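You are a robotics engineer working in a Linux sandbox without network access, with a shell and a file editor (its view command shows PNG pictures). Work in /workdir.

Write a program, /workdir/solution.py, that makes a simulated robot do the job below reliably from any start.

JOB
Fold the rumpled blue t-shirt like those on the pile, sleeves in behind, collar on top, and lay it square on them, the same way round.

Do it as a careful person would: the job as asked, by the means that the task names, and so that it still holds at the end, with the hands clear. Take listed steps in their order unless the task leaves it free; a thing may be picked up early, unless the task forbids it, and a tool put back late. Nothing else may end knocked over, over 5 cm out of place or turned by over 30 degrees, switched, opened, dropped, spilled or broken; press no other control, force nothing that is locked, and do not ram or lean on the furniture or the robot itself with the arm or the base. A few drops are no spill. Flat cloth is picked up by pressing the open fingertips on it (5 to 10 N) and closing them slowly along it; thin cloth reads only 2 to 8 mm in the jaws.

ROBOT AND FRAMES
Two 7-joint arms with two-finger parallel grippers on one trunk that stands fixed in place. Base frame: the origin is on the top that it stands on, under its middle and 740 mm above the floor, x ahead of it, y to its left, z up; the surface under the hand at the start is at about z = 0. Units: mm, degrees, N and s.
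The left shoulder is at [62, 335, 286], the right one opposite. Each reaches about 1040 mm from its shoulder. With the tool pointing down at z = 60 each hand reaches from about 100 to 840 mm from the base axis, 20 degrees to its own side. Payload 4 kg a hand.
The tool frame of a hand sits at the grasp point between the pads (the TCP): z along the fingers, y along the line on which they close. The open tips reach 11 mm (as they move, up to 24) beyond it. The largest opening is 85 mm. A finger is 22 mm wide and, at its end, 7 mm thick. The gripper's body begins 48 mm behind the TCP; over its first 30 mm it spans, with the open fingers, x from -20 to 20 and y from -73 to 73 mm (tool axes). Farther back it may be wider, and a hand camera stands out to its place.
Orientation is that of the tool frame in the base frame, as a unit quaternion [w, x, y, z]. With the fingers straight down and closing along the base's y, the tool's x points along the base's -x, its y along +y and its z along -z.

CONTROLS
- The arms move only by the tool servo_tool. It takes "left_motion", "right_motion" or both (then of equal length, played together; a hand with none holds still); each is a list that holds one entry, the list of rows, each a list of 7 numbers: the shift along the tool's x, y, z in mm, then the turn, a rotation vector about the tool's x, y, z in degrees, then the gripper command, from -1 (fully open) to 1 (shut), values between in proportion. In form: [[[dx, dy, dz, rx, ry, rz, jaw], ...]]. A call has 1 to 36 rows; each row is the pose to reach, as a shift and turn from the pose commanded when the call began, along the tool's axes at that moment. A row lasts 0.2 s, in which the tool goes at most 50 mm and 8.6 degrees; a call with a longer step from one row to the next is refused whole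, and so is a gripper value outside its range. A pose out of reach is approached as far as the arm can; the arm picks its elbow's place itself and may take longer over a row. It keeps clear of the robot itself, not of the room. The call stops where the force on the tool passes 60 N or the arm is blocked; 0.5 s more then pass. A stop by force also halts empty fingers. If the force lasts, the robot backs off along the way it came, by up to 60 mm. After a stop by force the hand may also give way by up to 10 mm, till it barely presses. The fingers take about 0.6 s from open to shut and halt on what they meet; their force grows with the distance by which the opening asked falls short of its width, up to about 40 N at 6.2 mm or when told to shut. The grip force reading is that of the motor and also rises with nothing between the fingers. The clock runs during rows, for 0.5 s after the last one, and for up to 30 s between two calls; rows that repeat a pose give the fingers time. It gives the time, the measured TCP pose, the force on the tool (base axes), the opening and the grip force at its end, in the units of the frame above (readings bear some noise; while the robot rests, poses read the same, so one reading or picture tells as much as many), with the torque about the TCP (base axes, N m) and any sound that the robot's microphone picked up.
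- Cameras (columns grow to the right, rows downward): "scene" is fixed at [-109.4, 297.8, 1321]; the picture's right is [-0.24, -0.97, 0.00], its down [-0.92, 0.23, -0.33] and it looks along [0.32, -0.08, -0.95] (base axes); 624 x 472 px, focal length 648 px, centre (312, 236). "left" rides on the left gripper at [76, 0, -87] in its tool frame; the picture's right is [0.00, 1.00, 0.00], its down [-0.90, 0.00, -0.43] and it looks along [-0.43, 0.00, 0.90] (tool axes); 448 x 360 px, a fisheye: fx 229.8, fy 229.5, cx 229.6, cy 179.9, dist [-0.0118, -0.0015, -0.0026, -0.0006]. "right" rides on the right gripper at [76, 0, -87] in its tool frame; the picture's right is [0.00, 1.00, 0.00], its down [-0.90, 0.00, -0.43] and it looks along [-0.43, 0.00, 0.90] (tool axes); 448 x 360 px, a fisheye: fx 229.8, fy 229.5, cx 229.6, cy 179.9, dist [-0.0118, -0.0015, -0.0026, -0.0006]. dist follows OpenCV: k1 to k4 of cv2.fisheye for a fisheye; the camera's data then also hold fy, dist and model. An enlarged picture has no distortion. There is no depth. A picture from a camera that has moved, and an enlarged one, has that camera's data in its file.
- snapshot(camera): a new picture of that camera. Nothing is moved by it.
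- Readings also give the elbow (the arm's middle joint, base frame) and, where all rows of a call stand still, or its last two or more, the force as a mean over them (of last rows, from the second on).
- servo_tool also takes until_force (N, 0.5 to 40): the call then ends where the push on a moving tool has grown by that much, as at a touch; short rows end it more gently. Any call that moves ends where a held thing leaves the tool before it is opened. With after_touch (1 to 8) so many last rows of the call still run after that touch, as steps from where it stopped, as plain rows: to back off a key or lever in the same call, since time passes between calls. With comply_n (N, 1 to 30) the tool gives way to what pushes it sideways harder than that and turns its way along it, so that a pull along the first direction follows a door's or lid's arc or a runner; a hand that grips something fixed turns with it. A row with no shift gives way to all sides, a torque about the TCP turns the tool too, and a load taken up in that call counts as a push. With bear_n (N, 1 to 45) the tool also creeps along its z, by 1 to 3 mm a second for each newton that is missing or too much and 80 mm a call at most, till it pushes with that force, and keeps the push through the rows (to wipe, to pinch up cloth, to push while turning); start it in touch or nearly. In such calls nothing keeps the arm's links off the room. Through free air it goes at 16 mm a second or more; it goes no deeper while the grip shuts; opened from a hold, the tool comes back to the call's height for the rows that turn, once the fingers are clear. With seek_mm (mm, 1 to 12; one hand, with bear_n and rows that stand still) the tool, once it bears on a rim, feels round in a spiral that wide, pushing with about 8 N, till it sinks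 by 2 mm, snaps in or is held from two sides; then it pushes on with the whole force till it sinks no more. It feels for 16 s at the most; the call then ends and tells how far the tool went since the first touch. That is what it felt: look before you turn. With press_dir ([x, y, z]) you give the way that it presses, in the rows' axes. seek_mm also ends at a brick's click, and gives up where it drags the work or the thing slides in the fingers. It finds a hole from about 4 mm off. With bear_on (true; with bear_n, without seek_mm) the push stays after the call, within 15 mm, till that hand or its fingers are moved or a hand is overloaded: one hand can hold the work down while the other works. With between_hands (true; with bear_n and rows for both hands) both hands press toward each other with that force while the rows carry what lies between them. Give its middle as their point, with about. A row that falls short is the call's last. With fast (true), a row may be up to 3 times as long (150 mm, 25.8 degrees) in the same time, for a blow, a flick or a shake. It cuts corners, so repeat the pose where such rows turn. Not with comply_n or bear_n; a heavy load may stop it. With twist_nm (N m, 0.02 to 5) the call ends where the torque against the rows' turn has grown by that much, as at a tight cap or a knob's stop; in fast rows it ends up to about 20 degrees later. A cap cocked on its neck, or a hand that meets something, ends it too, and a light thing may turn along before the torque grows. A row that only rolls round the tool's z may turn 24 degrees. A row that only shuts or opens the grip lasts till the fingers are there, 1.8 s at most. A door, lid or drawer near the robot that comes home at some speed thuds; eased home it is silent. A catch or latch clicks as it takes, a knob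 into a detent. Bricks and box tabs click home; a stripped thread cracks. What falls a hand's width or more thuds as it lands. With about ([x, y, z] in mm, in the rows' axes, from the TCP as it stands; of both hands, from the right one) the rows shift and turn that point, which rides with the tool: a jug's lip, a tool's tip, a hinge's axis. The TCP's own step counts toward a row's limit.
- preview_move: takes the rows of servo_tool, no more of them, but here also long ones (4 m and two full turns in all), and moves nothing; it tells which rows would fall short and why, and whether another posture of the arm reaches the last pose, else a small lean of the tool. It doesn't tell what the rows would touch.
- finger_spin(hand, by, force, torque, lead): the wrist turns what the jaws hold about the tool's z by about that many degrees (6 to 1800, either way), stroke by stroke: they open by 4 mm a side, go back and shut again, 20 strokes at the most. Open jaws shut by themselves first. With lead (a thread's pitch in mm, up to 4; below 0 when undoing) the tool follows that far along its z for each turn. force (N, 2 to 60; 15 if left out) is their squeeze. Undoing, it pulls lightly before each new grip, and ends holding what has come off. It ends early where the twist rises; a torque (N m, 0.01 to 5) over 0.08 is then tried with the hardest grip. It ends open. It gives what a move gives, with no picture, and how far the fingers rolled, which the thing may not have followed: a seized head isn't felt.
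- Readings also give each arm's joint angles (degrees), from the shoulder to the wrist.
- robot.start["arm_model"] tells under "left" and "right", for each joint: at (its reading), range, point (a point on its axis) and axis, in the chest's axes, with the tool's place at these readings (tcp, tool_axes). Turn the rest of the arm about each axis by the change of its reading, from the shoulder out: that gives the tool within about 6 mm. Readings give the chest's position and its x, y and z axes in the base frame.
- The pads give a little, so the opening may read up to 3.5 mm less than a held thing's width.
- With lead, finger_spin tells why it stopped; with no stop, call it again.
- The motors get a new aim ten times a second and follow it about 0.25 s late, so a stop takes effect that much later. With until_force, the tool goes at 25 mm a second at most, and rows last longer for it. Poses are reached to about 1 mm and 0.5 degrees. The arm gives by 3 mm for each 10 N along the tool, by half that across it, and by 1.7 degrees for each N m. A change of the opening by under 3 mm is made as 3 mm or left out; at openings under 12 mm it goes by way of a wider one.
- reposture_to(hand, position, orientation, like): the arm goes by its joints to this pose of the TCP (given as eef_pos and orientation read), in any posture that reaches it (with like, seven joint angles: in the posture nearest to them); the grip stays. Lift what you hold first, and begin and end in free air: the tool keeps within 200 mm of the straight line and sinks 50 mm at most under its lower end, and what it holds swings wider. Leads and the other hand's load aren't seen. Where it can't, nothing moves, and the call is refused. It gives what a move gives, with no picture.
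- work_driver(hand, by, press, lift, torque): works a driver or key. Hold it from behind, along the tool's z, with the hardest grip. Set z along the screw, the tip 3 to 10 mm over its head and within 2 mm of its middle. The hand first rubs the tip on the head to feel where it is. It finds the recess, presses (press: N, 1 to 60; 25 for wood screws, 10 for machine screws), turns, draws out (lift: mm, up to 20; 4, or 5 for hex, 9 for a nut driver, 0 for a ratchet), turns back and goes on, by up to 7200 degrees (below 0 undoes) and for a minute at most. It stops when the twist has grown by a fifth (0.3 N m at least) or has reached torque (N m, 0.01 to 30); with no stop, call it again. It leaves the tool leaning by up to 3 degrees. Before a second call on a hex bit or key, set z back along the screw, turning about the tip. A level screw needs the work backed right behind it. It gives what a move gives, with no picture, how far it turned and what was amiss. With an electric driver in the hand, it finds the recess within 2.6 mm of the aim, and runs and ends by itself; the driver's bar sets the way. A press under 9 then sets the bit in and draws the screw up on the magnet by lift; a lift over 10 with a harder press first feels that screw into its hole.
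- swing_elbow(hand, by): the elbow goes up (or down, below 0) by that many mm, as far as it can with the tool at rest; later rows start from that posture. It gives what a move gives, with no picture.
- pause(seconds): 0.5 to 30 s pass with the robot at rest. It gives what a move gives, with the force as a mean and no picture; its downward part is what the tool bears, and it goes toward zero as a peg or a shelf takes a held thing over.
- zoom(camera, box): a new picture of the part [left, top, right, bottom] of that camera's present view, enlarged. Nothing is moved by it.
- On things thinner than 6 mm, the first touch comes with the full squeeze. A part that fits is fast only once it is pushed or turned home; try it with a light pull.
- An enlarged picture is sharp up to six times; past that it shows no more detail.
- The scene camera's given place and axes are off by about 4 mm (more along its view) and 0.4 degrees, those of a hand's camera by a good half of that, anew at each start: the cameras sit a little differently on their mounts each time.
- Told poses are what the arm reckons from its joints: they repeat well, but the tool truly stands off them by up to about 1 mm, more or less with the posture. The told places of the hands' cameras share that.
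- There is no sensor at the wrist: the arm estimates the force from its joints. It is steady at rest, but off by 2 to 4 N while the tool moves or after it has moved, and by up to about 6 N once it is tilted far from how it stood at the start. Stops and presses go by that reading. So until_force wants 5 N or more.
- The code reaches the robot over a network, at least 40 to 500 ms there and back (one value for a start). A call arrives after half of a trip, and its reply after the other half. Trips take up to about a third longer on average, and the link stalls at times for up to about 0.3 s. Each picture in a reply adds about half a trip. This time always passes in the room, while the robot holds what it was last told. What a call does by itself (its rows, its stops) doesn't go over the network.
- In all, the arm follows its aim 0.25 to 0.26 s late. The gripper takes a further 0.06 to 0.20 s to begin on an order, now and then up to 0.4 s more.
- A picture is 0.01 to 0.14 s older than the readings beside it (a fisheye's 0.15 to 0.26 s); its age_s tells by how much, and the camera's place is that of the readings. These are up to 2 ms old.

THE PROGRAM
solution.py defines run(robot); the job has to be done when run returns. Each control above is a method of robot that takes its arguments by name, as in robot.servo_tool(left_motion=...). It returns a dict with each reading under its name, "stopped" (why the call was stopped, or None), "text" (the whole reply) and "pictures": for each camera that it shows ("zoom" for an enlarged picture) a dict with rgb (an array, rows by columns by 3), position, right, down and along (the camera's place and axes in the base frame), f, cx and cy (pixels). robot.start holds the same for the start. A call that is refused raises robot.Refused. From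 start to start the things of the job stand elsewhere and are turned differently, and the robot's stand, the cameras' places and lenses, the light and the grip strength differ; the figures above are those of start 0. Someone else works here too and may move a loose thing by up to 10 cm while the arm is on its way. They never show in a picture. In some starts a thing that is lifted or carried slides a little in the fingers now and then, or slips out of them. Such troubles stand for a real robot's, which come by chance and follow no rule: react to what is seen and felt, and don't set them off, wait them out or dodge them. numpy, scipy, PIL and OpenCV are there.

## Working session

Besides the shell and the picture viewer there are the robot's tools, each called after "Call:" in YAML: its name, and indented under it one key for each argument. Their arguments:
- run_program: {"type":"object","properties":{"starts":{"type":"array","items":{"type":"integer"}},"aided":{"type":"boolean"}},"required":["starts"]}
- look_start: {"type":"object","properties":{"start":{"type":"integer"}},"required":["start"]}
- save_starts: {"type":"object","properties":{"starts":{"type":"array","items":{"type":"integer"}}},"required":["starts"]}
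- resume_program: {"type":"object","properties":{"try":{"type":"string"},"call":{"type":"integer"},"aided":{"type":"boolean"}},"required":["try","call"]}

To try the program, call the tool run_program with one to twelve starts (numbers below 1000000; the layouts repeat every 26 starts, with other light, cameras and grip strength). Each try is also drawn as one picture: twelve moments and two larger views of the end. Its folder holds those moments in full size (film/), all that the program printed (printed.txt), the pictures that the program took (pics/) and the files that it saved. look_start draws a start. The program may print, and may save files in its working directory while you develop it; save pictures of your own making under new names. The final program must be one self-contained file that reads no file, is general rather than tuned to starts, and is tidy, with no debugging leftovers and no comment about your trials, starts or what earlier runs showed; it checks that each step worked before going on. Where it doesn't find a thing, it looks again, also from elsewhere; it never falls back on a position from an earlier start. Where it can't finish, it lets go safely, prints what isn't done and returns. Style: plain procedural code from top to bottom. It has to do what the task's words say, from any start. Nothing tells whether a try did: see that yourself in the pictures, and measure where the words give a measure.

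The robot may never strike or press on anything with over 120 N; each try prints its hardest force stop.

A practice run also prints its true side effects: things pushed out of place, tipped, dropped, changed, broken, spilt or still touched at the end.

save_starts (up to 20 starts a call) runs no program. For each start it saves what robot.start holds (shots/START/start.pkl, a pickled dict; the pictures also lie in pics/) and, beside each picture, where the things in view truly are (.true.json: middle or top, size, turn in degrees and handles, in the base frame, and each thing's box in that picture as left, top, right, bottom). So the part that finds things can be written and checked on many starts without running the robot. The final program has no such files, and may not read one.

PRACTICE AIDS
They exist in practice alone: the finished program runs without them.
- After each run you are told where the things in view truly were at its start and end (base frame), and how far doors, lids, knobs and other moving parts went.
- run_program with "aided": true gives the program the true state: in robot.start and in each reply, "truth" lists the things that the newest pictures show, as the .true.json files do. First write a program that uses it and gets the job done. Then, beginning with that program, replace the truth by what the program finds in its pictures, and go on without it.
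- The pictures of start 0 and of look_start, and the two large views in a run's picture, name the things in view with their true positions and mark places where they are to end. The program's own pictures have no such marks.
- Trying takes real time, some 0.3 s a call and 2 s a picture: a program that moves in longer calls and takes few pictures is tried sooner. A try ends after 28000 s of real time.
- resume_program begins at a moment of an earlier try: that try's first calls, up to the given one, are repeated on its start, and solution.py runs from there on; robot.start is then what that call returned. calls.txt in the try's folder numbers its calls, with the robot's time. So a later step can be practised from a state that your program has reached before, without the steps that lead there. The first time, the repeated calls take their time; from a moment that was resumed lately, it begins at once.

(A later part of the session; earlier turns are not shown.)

```bash
cd /workdir; cat src/3_see*
```

```text
# ------------------------------------------------------------------ seeing

def pixels(picture, points, z):
    """Where points at height z show in a hand camera's picture, and whether they do."""
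    offset = np.stack([points.real, points.imag, np.full(points.shape, z)], -1) - picture["position"]
    flat = offset @ picture["right"] + 1j * (offset @ picture["down"])
    angle = np.arctan2(abs(flat), offset @ picture["along"])
    flat *= angle * np.polyval([*picture["dist"][::-1], 1], angle ** 2) / (abs(flat) + 1e-9)
    column, row = picture["cx"] + picture["f"] * flat.real, picture["cy"] + picture["fy"] * flat.imag
    height, width = picture["rgb"].shape[:2]
    fingers = (flat.imag > 0.34) | (abs(abs(flat.real) - 0.39) < 0.6 * flat.imag - 0.01) & (flat.imag > 0.1)
    seen = (angle < 1.03) & (column > 1) & (column < width - 2) & (row > 1) & ~fingers
    return column.astype(np.float32), row.astype(np.float32), seen


def sample(image, points):
    index = (points - CORNER) / CELL
    return image[np.clip(np.rint(index.real), 0, CELLS - 1).astype(int), np.clip(np.rint(index.imag), 0, CELLS - 1).astype(int)]


def opened(mask, cells):
    disc = cv2.getStructuringElement(cv2.MORPH_ELLIPSE, (cells, cells))
    return cv2.morphologyEx(mask.astype(np.uint8), cv2.MORPH_OPEN, disc) > 0


def depth_in(mask):
    """Distance from a mask's outline, in mm, positive inside."""
    inside, outside = (cv2.distanceTransform(m.astype(np.uint8), cv2.DIST_L2, 5) for m in (mask, ~mask))
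    return CELL * np.where(mask, inside - 0.5, 0.5 - outside)


def glaring(picture):
    return (picture["rgb"].min(2) > 245).mean() > 0.15


def plan_view(picture, z=5):
    """A picture seen from above at height z, in colours relative to the table's."""
    column, row, seen = pixels(picture, PLAN, z)
    rgb = cv2.remap(cv2.GaussianBlur(picture["rgb"], (0, 0), 0.6), column, row, cv2.INTER_LINEAR)
    on_table = world["on_table"] if "on_table" in world else abs(PLAN - 200) < 450
    colours = rgb[seen & on_table]
    if len(colours) < 500:
        colours = rgb[seen]
    split = cv2.threshold(colours[:, 0].copy(), 0, 255, cv2.THRESH_OTSU)[0]
    colour = rgb.astype(np.float32) / np.median(colours[colours[:, 0] > split], axis=0).astype(np.float32)
    red, green, blue = colour.transpose(2, 0, 1)
    cloth = opened(seen & ((blue - red > 0.04) & (red > 0.6) if glaring(picture) else blue - 1.25 * red > 0.08), 3)
    labels, count = ndimage.label(seen & ~cloth)
    size, by_cloth, by_edge = (np.bincount(labels[where], minlength=count + 1)
                               for where in (seen, ndimage.binary_dilation(cloth), ndimage.binary_dilation(~seen)))
    filled = cloth | (labels > 0) & ((size * CELL ** 2 < 22000) & (by_cloth > 1.8 * by_edge))[labels]
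    return {"seen": seen, "cloth": filled, "print": filled & (red > 0.65), "red": red, "blue": blue, "z": z, "eye": picture["position"],
            "tan": seen & (red > 1.2 * blue) & (red > 0.55),
            "table": seen & (green > 0.7) & (abs(blue - red) < 0.11 * green) & (abs(green - red) < 0.07 * green)}


def photo(hand):
    """A picture from a hand's camera, taken again if it is badly exposed."""
    for _ in range(2):
        picture = rig["robot"].snapshot(camera=hand)["pictures"][hand]
        rig["n"] += 1; log(" ", rig["n"], "snap", hand)  #dev
        if hand == "scene": return  #dev
        rig["dazzled"][hand] = glaring(picture)
        if not glaring(picture) and np.percentile(picture["rgb"], 90) > 70:
            break
    return picture


def pile_box():
    return (place(world["pile"], -FOLD_LENGTH / 2), world["pile"][1]), FOLD_LENGTH / 2, FOLD_HALF


def patches(mask):
    """The middles of the two largest patches in a mask."""
    labels, count = ndimage.label(ndimage.binary_dilation(mask, iterations=12))
    return [PLAN[mask & (labels == 1 + i)].mean() for i in np.argsort(-np.bincount(labels[mask], minlength=count + 1)[1:])[:2]]


def find_table(views):
    """The rectangle round the robot's foot that holds the most table and the least else."""
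    votes = sum(np.where(view["table"], 1.0, -1.0) * (view["seen"] & ~view["cloth"]) for view in views)
    votes = np.clip(votes, -1, 1) - 0.02
    steps = np.arange(-1100, 1101, 10.0)
    middle, best = len(steps) // 2, (-np.inf,)
    for way in turn(np.arange(0, 90, 1.5)):
        grid = sample(np.pad(votes[1:-1, 1:-1], 1, constant_values=-0.02), way * (steps[:, None] + 1j * steps))
        spans = [slice(middle - 15, middle + 15)] * 2
        for axis in (0, 1) * 3:
            sums = np.cumsum(grid[:, spans[1]].sum(1) if axis == 0 else grid[spans[0]].sum(0))
            spans[axis] = slice(np.argmin(sums[:middle - 10]) + 1, middle + 10 + np.argmax(sums[middle + 10:]) + 1)
        best = max(best, (grid[spans[0], spans[1]].sum(), bearing(way), *[(steps[s][0], steps[s][-1]) for s in spans]))
    way, (x0, x1), (y0, y1) = turn(best[1]), best[2], best[3]
    halves = (x1 - x0) / 2 + 5, (y1 - y0) / 2 + 5
    return (way * complex(x0 + x1, y0 + y1) / 2, way * (1 if halves[0] > halves[1] else 1j)), max(halves), min(halves)


def find_bench(views):
    """The bench with the tan top that stands against a long edge of the table, as a box that points away from it."""
    votes = sum(np.where(view["tan"], 1, -1) * view["seen"] for view in views)
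    (centre, way), length, half = world["table"]
    along, beyond = np.arange(-length - 200, length + 200, 10), half + np.arange(-60, 170, 10)
    bench, most = ((centre + 5000j * way, 1j * way), 400, 400), 6
    for frame in ((centre, way), (centre, -way)):
        band = np.sign(sample(votes, place(frame, along[:, None] + 1j * beyond)))
        score = np.where((band[:, 10:] > 0).mean(1) > 0.15, 1, np.where(band[:, 10:].any(1), -1, 0.01))
        sums = np.r_[0, np.cumsum(score)]
        last = np.argmax(sums - np.minimum.accumulate(sums))
        first = np.argmin(sums[:last + 1])
        if sums[last] - sums[first] > most:
            share = (band[first:last] > 0).sum(0)
            edge, ends = beyond[np.argmax(share > share.max() / 2)] - 5, along[[first, last - 1]]
            bench = (place(frame, ends.mean() + 1j * (edge + 400)), 1j * frame[1]), 400, np.ptp(ends) / 2 + 100
            most = sums[last] - sums[first]
    return bench


def top_edge(across):
    """The shirt's outline along the neck, shoulders and sleeves."""
    slope = np.interp(abs(across), [NECK_HALF, SEAM_HALF, SLEEVE_HALF], [0, SEAM_DOWN, SLEEVE_DOWN])
    return 1j * across - slope - NECK_DIP * over(1 - (across / NECK_HALF) ** 2)


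def find_pile(view, centre):
    """The frame of a folded shirt whose print lies near centre, or None."""
    printed = PLAN[opened(view["print"], 2) & (abs(PLAN - centre) < 190)]
    if len(printed) < 300:
        return None
    side, back = np.linspace(-125, 125, 21), np.linspace(-70, -320, 9)
    outline = np.r_[top_edge(side) - 6, back + 139j, 4 - FOLD_LENGTH + 1j * side[::-2], back[::-1] - 139j] + FOLD_LENGTH / 2
    band, depth = mesh([-42, -48, -54], side[3:-3]), depth_in(view["cloth"])
    centre, way = printed.mean(), 1
    for size, angles in ((6, np.arange(0, 360, 4.0)), (2.5, np.arange(-4, 4.1)), (1, np.arange(-1.2, 1.3, 0.3))):
        steps = size * np.arange(-4, 5)
        frames = (centre + mesh(steps, steps))[:, None, None], (way * turn(angles))[:, None]
        at = place(frames, outline)
        miss = np.where(sample(view["seen"], at), np.minimum(abs(sample(depth, at)), 12), 6).mean(-1)
        way_round = (sample(view["red"], place(frames, band)) - sample(view["red"], place(frames, -band))).mean(-1)
        i, j = np.unravel_index(np.argmin(miss - 15 * np.minimum(way_round, 0.15)), miss.shape)
        centre, way = frames[0][i, 0, 0], frames[1][j, 0]
    log("pile", fr((centre, way)), "miss %.1f %.2f" % (miss[i, j], way_round[i, j]))  #dev
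    return (centre + FOLD_LENGTH / 2 * way, way) if miss[i, j] < 6 and way_round[i, j] > 0.08 else None


def find_shirt(view):
    """Adds to a view the loose shirt's mask, and where the view can tell about it."""
    eye = complex(*view["eye"][:2])
    at_top = eye + (PLAN - eye) * (view["eye"][2] - PILE_Z) / (view["eye"][2] - view["z"])
    hidden = np.maximum(inside(pile_box(), PLAN), inside(pile_box(), at_top)) > -13
    view["pile_moved"] = (view["table"] & ~view["cloth"] & (inside(pile_box(), at_top) > 15)).sum() * CELL ** 2 > 3000
    view["known"] = view["seen"] & ~hidden & (inside(world["table"], PLAN) > -15)
    labels, count = ndimage.label(opened(view["cloth"] & view["known"], 5))
    sizes = np.bincount(labels.ravel(), minlength=2)[1:]
    if sizes.max() * CELL ** 2 < 2500:
        view["shirt"] = np.zeros_like(hidden)
    else:
        view["shirt"] = ndimage.binary_dilation(labels == 1 + np.argmax(sizes), iterations=4) & view["cloth"] & view["known"]
    return view


def outline_of(mask):
    """The outline of a mask, counter-clockwise, with a point every CELL."""
    cells = max(cv2.findContours(mask.astype(np.uint8), cv2.RETR_EXTERNAL, cv2.CHAIN_APPROX_NONE)[0], key=len)[::-1, 0]
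    points = CORNER + CELL * (ndimage.gaussian_filter1d(cells.astype(float), 1.2, axis=0, mode="wrap") @ [1j, 1])
    if (points.conj() * np.roll(points, -1)).imag.sum() < 0:
        points = points[::-1]
    return along_line(np.r_[points, points[0]])


def fit_shape(view, corners):
    """The mean miss and the frame with which a shape best follows the shirt's outline."""
    outline, shape = outline_of(view["shirt"]), along_line(corners)
    runs = outline[(np.arange(len(outline))[:, None] + np.arange(len(shape))) % len(outline)]
    ways = unit(runs @ (shape - shape.mean()).conj())[:, None]
    origins = runs.mean(1, keepdims=True) - ways * shape.mean()
    miss = (abs(runs - place((origins, ways), shape)) + 12 * ~sample(depth_in(view["known"]) > 4, runs)).mean(1)
    i = np.argmin(miss)
    return miss[i], (origins[i, 0], ways[i, 0])


def find_ends(view):
    """The open ends of the shirt: sleeve tips with their side of the shirt, and a corner of the hem with side 0."""
    hem_miss, hem = fit_shape(view, HEM_SHAPE)
    sleeves = [(view["yoke"], side) for side in (1, -1) if view["yoke"]]
    for side, shape in ((1, SLEEVE_SHAPE), (-1, SLEEVE_SHAPE[::-1].conj())):
        miss, frame = fit_shape(view, shape)
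        log("   sleeve", side, "%.1f hem %.1f" % (miss, hem_miss))  #dev
        if miss < min(4, hem_miss):
            sleeves.append((frame, side))
    ends = [(place(frame, top_edge(side * SLEEVE_HALF)), side if face_up(view, frame) else -side) for frame, side in sleeves]
    return ends + [(place(hem, HEM_SHAPE[1]), 0)] * int(hem_miss < 5.3 and not sleeves)


def find_yoke(view):
    """The shirt's frame and the edges of its shoulders from the neck outward, if they lie open.

    The neck is a hollow between two corners of the outline, with a straight edge beyond each.
    """
    if view["shirt"].sum() * CELL ** 2 < HEAP_AREA:
        return None, None
    outline = outline_of(view["shirt"])
    first, count = (a.ravel()[:, None] for a in np.meshgrid(np.arange(len(outline)), np.arange(36, 69)))
    neck = outline[np.rint(first + count * np.linspace(0, 1, 15)).astype(int) % len(outline)]
    edges = outline[np.array([first - np.arange(110), first + count + np.arange(110)]) % len(outline)]
    chord = neck[:, -1:] - neck[:, :1]
    frame = (neck[:, :1] + neck[:, -1:]) / 2, chord / (abs(chord) + 1e-6) / 1j + 1e-9
    neck, bow = local(frame, neck), 1 - np.linspace(-1, 1, 15) ** 2
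    dip = -neck.real @ bow / (bow @ bow)
    miss = 0.6 * abs(neck.real + dip[:, None] * bow).mean(1) + 0.2 * abs(dip - 18) + 0.035 * abs(abs(chord[:, 0]) - 2 * NECK_HALF)
    corner = bearing((np.roll(outline, -6) - outline) / (outline - np.roll(outline, 6) + 1e-6))
    smooth = []
    for side, edge, end in zip((-1, 1), local(frame, edges), (first, first + count)):
        run = edge[:, 26] - edge[:, 0] + 1e-6
        miss += 0.4 * abs(((edge[:, :27] - edge[:, :1]) / run[:, None]).imag).mean(1) * abs(run) + 0.04 * abs(side * bearing(run) - 115)
        miss += 0.1 * over(38, corner[end[:, 0] % len(outline)])
        smooth.append((abs(corner[(end + side * np.arange(10, 110)) % len(outline)]) < 18).mean(1))
    miss += 8 * (1 - np.maximum(*smooth))
    clear = depth_in(view["known"]) > 4
    miss += 6 * (~sample(clear, np.c_[place(frame, neck), edges[0, :, :30], edges[1, :, :30]])).mean(1)
    printed = PLAN[opened(view["print"] & view["shirt"], 2)]
    if len(printed) > 150:
        miss += np.minimum(0.03 * abs(local(frame, printed.mean())[:, 0] + PRINT_DOWN), 4) - 1.5
    i = np.argmin(miss)
    frame = frame[0][i, 0], frame[1][i, 0]
    chest = place(frame, mesh(np.arange(-150, -50, 20), np.arange(-100, 101, 20)))
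    filled = (sample(view["shirt"], chest) | ~sample(view["known"], chest)).mean()
    far = abs(first[:, 0] - first[i, 0]) > 30  #dev
    log("yoke", fr(frame), "miss %.1f next %.1f filled %.2f dip %.0f chord %.0f" % (miss[i], miss[far].min(), filled, dip[i], abs(chord[i, 0])), ri(local(frame, edges[:, i, 30])), len(printed) and ri(local(frame, printed.mean())))  #dev
    return (frame, edges[:, i]) if miss[i] < 8.3 and dip[i] > 5 and abs(chord[i, 0]) > 110 and filled > 0.85 else (None, None)


def shoulders_clear(view):
    """Whether both shoulders run straight into their sleeves, with no fold of the body near enough to be pinched with them."""
    pattern = along_line(top_edge(np.arange(NECK_HALF, WIDE_GRIP + 1.0)))
    bend = abs(pattern - pattern[0]) - abs(view["edges"] - view["edges"][:, :1])[:, :len(pattern)]
    body = sample(view["shirt"] | ~view["known"], place(view["yoke"], mesh(np.arange(-175, -110, 5), [-200, 200])))
    log("   clear", np.round(bend.max(1), 1), body.mean())  #dev
    return bend.max() < 5 and body.all()


def print_pattern(down, across):
    def soft(depth):
        return np.clip(depth / 5 + 0.5, 0, 1)

    return sum(np.einsum("i,j,k", soft(np.minimum(down - top, bottom - down)), soft(half - abs(across)), colour)
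               for top, bottom, half, *colour in PRINT_BANDS).astype(np.float32)


def find_print(view, mask):
    """The frame of the shirt within mask, if the print on its chest lies flat in view. A flap may hide its upper part."""
    around = ndimage.binary_dilation(mask, iterations=14) & view["cloth"]
    printed = PLAN[opened(view["print"] & around, 2)]
    if len(printed) < 120:
        return None
    ink = np.dstack([np.where(around, view[colour], np.median(view[colour][around])) for colour in ("red", "blue")])
    for top, least in ((140, 0.78), (182, 0.7)):
        centre, way = complex(np.median(printed.real), np.median(printed.imag)), 1
        for step, reach, angles in ((3, 48, np.arange(0, 360, 3.0)), (1, 5, np.arange(-2.5, 2.6, 0.5))):
            pattern = print_pattern(np.arange(top, 246, step), np.arange(-120, 121, step))
            grid = (PRINT_DOWN - np.arange(top - reach, 246 + reach, step))[:, None] + 1j * np.arange(-120 - reach, 121 + reach, step)
            cells = [(place((centre, way * turn(angle)), grid) - CORNER) / CELL for angle in angles]
            scores = np.array([cv2.matchTemplate(cv2.remap(ink, np.float32(at.imag), np.float32(at.real), cv2.INTER_LINEAR),
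                                                 pattern, cv2.TM_CCOEFF_NORMED) for at in cells])
            k, i, j = np.unravel_index(np.argmax(scores), scores.shape)
            way = way * turn(angles[k])
            centre += way * complex(reach - step * i, step * j - reach)
        log("print", fr((centre + PRINT_DOWN * way, way)), top, "%.2f" % scores.max())  #dev
        if scores.max() > least:
            return centre + PRINT_DOWN * way, way
    return None


def face_up(view, frame):
    return sample(view["print"], place(frame, mesh(np.arange(-280, -120, 4), np.arange(-130, 131, 4)))).sum() > 25


def cross_fold(view, frame):
    """How far below the neck the cloth ends, and by how many degrees that edge is askew; None where it doesn't show."""
    down, across = np.arange(200, 520), np.arange(-190, 191, 10.0)
    columns = place(frame, 1j * across[:, None] - down)
    ends = np.argmin(np.c_[sample(view["shirt"], columns)[:, :-1], np.zeros(len(across), bool)], axis=1)
    shown = sample(view["known"], place(frame, 1j * across - down[ends] - 3)) & (ends > 0) | (down[ends] > FOLD_LENGTH + 40)
    log("ends", ri(np.where(shown, down[ends], 0)[::2]))  #dev
    if shown.sum() < 6:
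        return None
    slope = stats.theilslopes(down[ends][shown], across[shown])[0] if np.ptp(across[shown]) > 150 else 0
    return np.median((down[ends] - slope * across)[shown]), np.degrees(slope)


def side_edges(view, frame, down):
    """How far the cloth reaches from the middle to either side, that far below the neck."""
    across = np.arange(SHIRT_HALF + 1.0)
    lines = place(frame, np.arange(-30, 31, 10) - down + 1j * np.multiply.outer([1, -1], across)[..., None])
    cloth = (sample(view["shirt"] | ~view["known"], lines) | (inside(world["table"], lines) < 15)).all(-1)
    return np.cumprod(cloth, axis=1).sum(1)


def past_pile(view):
    """How far cloth reaches past the pile's edges at most, and how far it sticks out of its own straight sides."""
    (centre, way), length, half = pile_box()
    eye, farthest, most = complex(*view["eye"][:2]), 0, 0
    for outward, depth, width in ((1, length, half), (1j, half, length), (-1, length, half), (-1j, half, length)):
        edge = centre + depth * way * outward, way * outward
        lines = place(edge, np.arange(-60, 70) + 1j * np.arange(10 - width, width - 9, 5)[:, None])
        reach = np.cumprod(sample(view["cloth"], lines), axis=1).sum(1) - 60
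        wall = over(local(edge, eye).real) * view["z"] / view["eye"][2]
        farthest = max(farthest, reach.max() - wall)
        most = max(most, 0 if outward == 1 else reach.max() - np.percentile(reach, 65))
        log("   past", outward, "wall %.0f" % wall, ri(reach[::3]))  #dev
    return farthest, most
```

```bash
cd /workdir; cat src/4_plan*
```

```text
# ------------------------------------------------------------------ choosing places
# Costs are in mm by which something is too near, too far or off the table.

def room(points):
    """Distance from the pile, the post's foot and the arms' bases."""
    posts = [abs(points - post) - 50 for post in (0, -80, *rig["base"].values())]
    return np.minimum.reduce([-inside(pile_box(), points), *posts])


def crowding(points, margin):
    return over(margin, room(points)) + over(margin, inside(world["table"], points))


def by_bench(points, margin=0):
    return 3 * over(inside(world["bench"], points), -BENCH_GAP - margin)


def hindrance(points, margin=0):
    """Cost of a hand that is low at points."""
    return by_bench(points, margin) + 3 * over(POST_GAP + margin, off_line(points, 0, -80))


def overhang(points, most):
    """Cost of cloth that reaches more than most past the table's edge, or touches the bench."""
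    return over(-most, inside(world["table"], points)) + 2 * over(inside(world["bench"], points), -20)


def off_line(point, start, end):
    share = np.clip(((point - start) / (end - start + 1e-6)).real, 0, 1)
    return abs(start + share * (end - start) - point)


def strain(hand, points, nearest=275, farthest=710):
    """Cost of reaching points; the default range is that of an upright tool on the table."""
    base = rig["base"][hand]
    radius = abs(points - base)
    return (over(nearest, radius) + over(radius, farthest) + 5 * over(OUTWARD[hand] * heading(hand, points), 175)
            + over(130, off_line(POST, base, points)) + over(190, off_line(rig["base"][OTHER[hand]], base, points)))


def clash(points):
    """Cost of two hands that stand in the way of each other's arms."""
    left, right, bases = points["left"], points["right"], rig["base"]
    gap = np.minimum(off_line(left, bases["right"], right), off_line(right, bases["left"], left))

    def side(point, start, end):
        return np.sign(((point - start) / (end - start + 1e-6)).imag)

    crossed = ((side(left, bases["right"], right) != side(bases["left"], bases["right"], right))
               & (side(right, bases["left"], left) != side(bases["right"], bases["left"], left)))
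    gap = np.where(crossed, -gap, gap)
    return over(190, gap) + 3 * over(135, gap)


def pair_cost(points, nearest=160, farthest=820):
    return sum(strain(hand, points[hand], nearest, farthest) for hand in HANDS) + clash(points)


def pinch_cost(points, closing, margin):
    """Cost of pinching with both hands, with a margin for errors; a tool may tilt about the line of closing but not along it."""
    total = pair_cost(points, 160 + margin, 840 - margin)
    for hand, point in points.items():
        out = point - rig["base"][hand]
        tilting = over(250 + margin, abs(out)) + over(abs(out), 730 - margin)
        total = total + (0.15 + abs((unit(out) / closing).real)) * tilting + crowding(point, 25 + margin) + hindrance(point, 5 + margin) / 2
    return total


def either_way(one, other, nearest, farthest):
    """Cost of taking two points, each with the hand that suits it."""
    return np.minimum(*(pair_cost(dict(zip(hands, (one, other))), nearest, farthest) for hands in (HANDS, HANDS[::-1])))


def covered(frame, start, end, half, margin, points):
    """Cost of points that are under a strip of cloth along a frame, or within margin of it."""
    strip = (place(frame, (start + end) / 2), frame[1]), (end - start) / 2, half
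    return sum(over(inside(strip, point), -margin) for point in points)


def swept_cost(*strip):
    depth = covered(*strip, (0, *rig["base"].values()))
    return 2 * depth + 4 * over(depth, 35)


def path_cost(frame, grips, high, low):
    """Cost of a pair of hands that passes offsets in a frame, first high and then low."""
    return (2 * sum(pair_cost(placed(frame, grips, offset)) for offset in (*high, *low))
            + 2 * sum(hindrance(point) for offset in low for point in placed(frame, grips, offset).values()))


def pile_cost(*strip):
    return covered(*strip, place(world["pile"], np.r_[mesh([-33, -FOLD_LENGTH], [-FOLD_HALF, FOLD_HALF]), -FOLD_LENGTH / 2, 0]))


def any_closing(hand, point, wish):
    """The wished line of closing, or one on which both fingertips touch where the tool has to tilt."""
    out = point - rig["base"][hand]
    return wish / abs(wish) if abs(least_tilt(np.array([abs(out)]), np.zeros(1))[0]) < 3.5 else 1j * out / abs(out)


def apart(half, along=0):
    """Grips in a frame, to both sides of its axis."""
    return {hand: along + 1j * OUTWARD[hand] * half for hand in HANDS}


def placed(frame, points, offset=0):
    return {hand: place(frame, point + offset) for hand, point in points.items()}


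def best_frame(cost):
    """The frame on the table with the least cost, and that cost."""
    origins = PLAN[::16, ::16][inside(world["table"], PLAN[::16, ::16]) > -40]
    ways = turn(np.arange(0, 360, 10.0))
    for size in (10, 4, 0):
        frames = np.repeat(origins, len(ways)), np.tile(ways, len(origins))
        costs = cost(frames)
        origin, way = (part[np.argmin(costs)] for part in frames)
        steps = size * np.arange(-4, 5)
        origins, ways = origin + mesh(steps, steps), way * turn(steps / 4)
    return (origin, way), costs.min()


def look(points, z=5, hands=HANDS):
    """Take a picture of points with the empty hand that sees them best."""
    options = []
    for hand in hands:
        headings = OUTWARD[hand] * np.arange(-80, 171, 10.0)
        radius, out, swivel = (a.ravel() for a in np.meshgrid(np.arange(260, 601, 40.0), headings, np.arange(-90, 91, 30.0)))
        stand = rig["base"][hand] + radius * turn(out)
        eye = stand + 76 * turn(out + swivel)
        seen = (points - eye[:, None]) / turn(out + swivel)[:, None]
        height = LOOK_Z + 110 - z
        cost = (over(seen.real, 0.3 * height) + 0.3 * over(-0.6 * height, seen.real) + 0.7 * over(-0.8 * height, seen.real)
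                + over(abs(seen.imag), height)).max(1) + 400 * rig["dazzled"][hand]
        cost += 0.2 * abs(eye - points.mean()) + 0.05 * abs(stand - spot(hand)) + 0.1 * abs(swivel)
        cost += 5 * (over(120, off_line(POST, rig["base"][hand], stand)) + over(150, abs(eye - POST))) + over(abs(out), 100)
        if holds(OTHER[hand]):
            for busy in rig["busy"]:
                cost += 5 * (clash({hand: stand, OTHER[hand]: busy}) + over(250, np.minimum(abs(stand - busy), abs(eye - busy) + 30)))
        i = np.argmin(cost)
        options.append((cost[i], hand, aim(stand[i], LOOK_Z, out[i] + swivel[i], OPEN, 0j)))
    _, hand, goal = min(options, key=lambda option: option[0])
    return hand, goal


def view_of(points, z=5):
    """A plan view of points, with the other hand out of the way."""
    hand, goal = look(points, z)
    legs = leg({hand: goal, OTHER[hand]: rest(OTHER[hand])}, 100), leg({}, rows=1)
    try:
        move(*legs)
    except RuntimeError:
        unwind(0)
        move(*legs)
    return plan_view(photo(hand), z)
```

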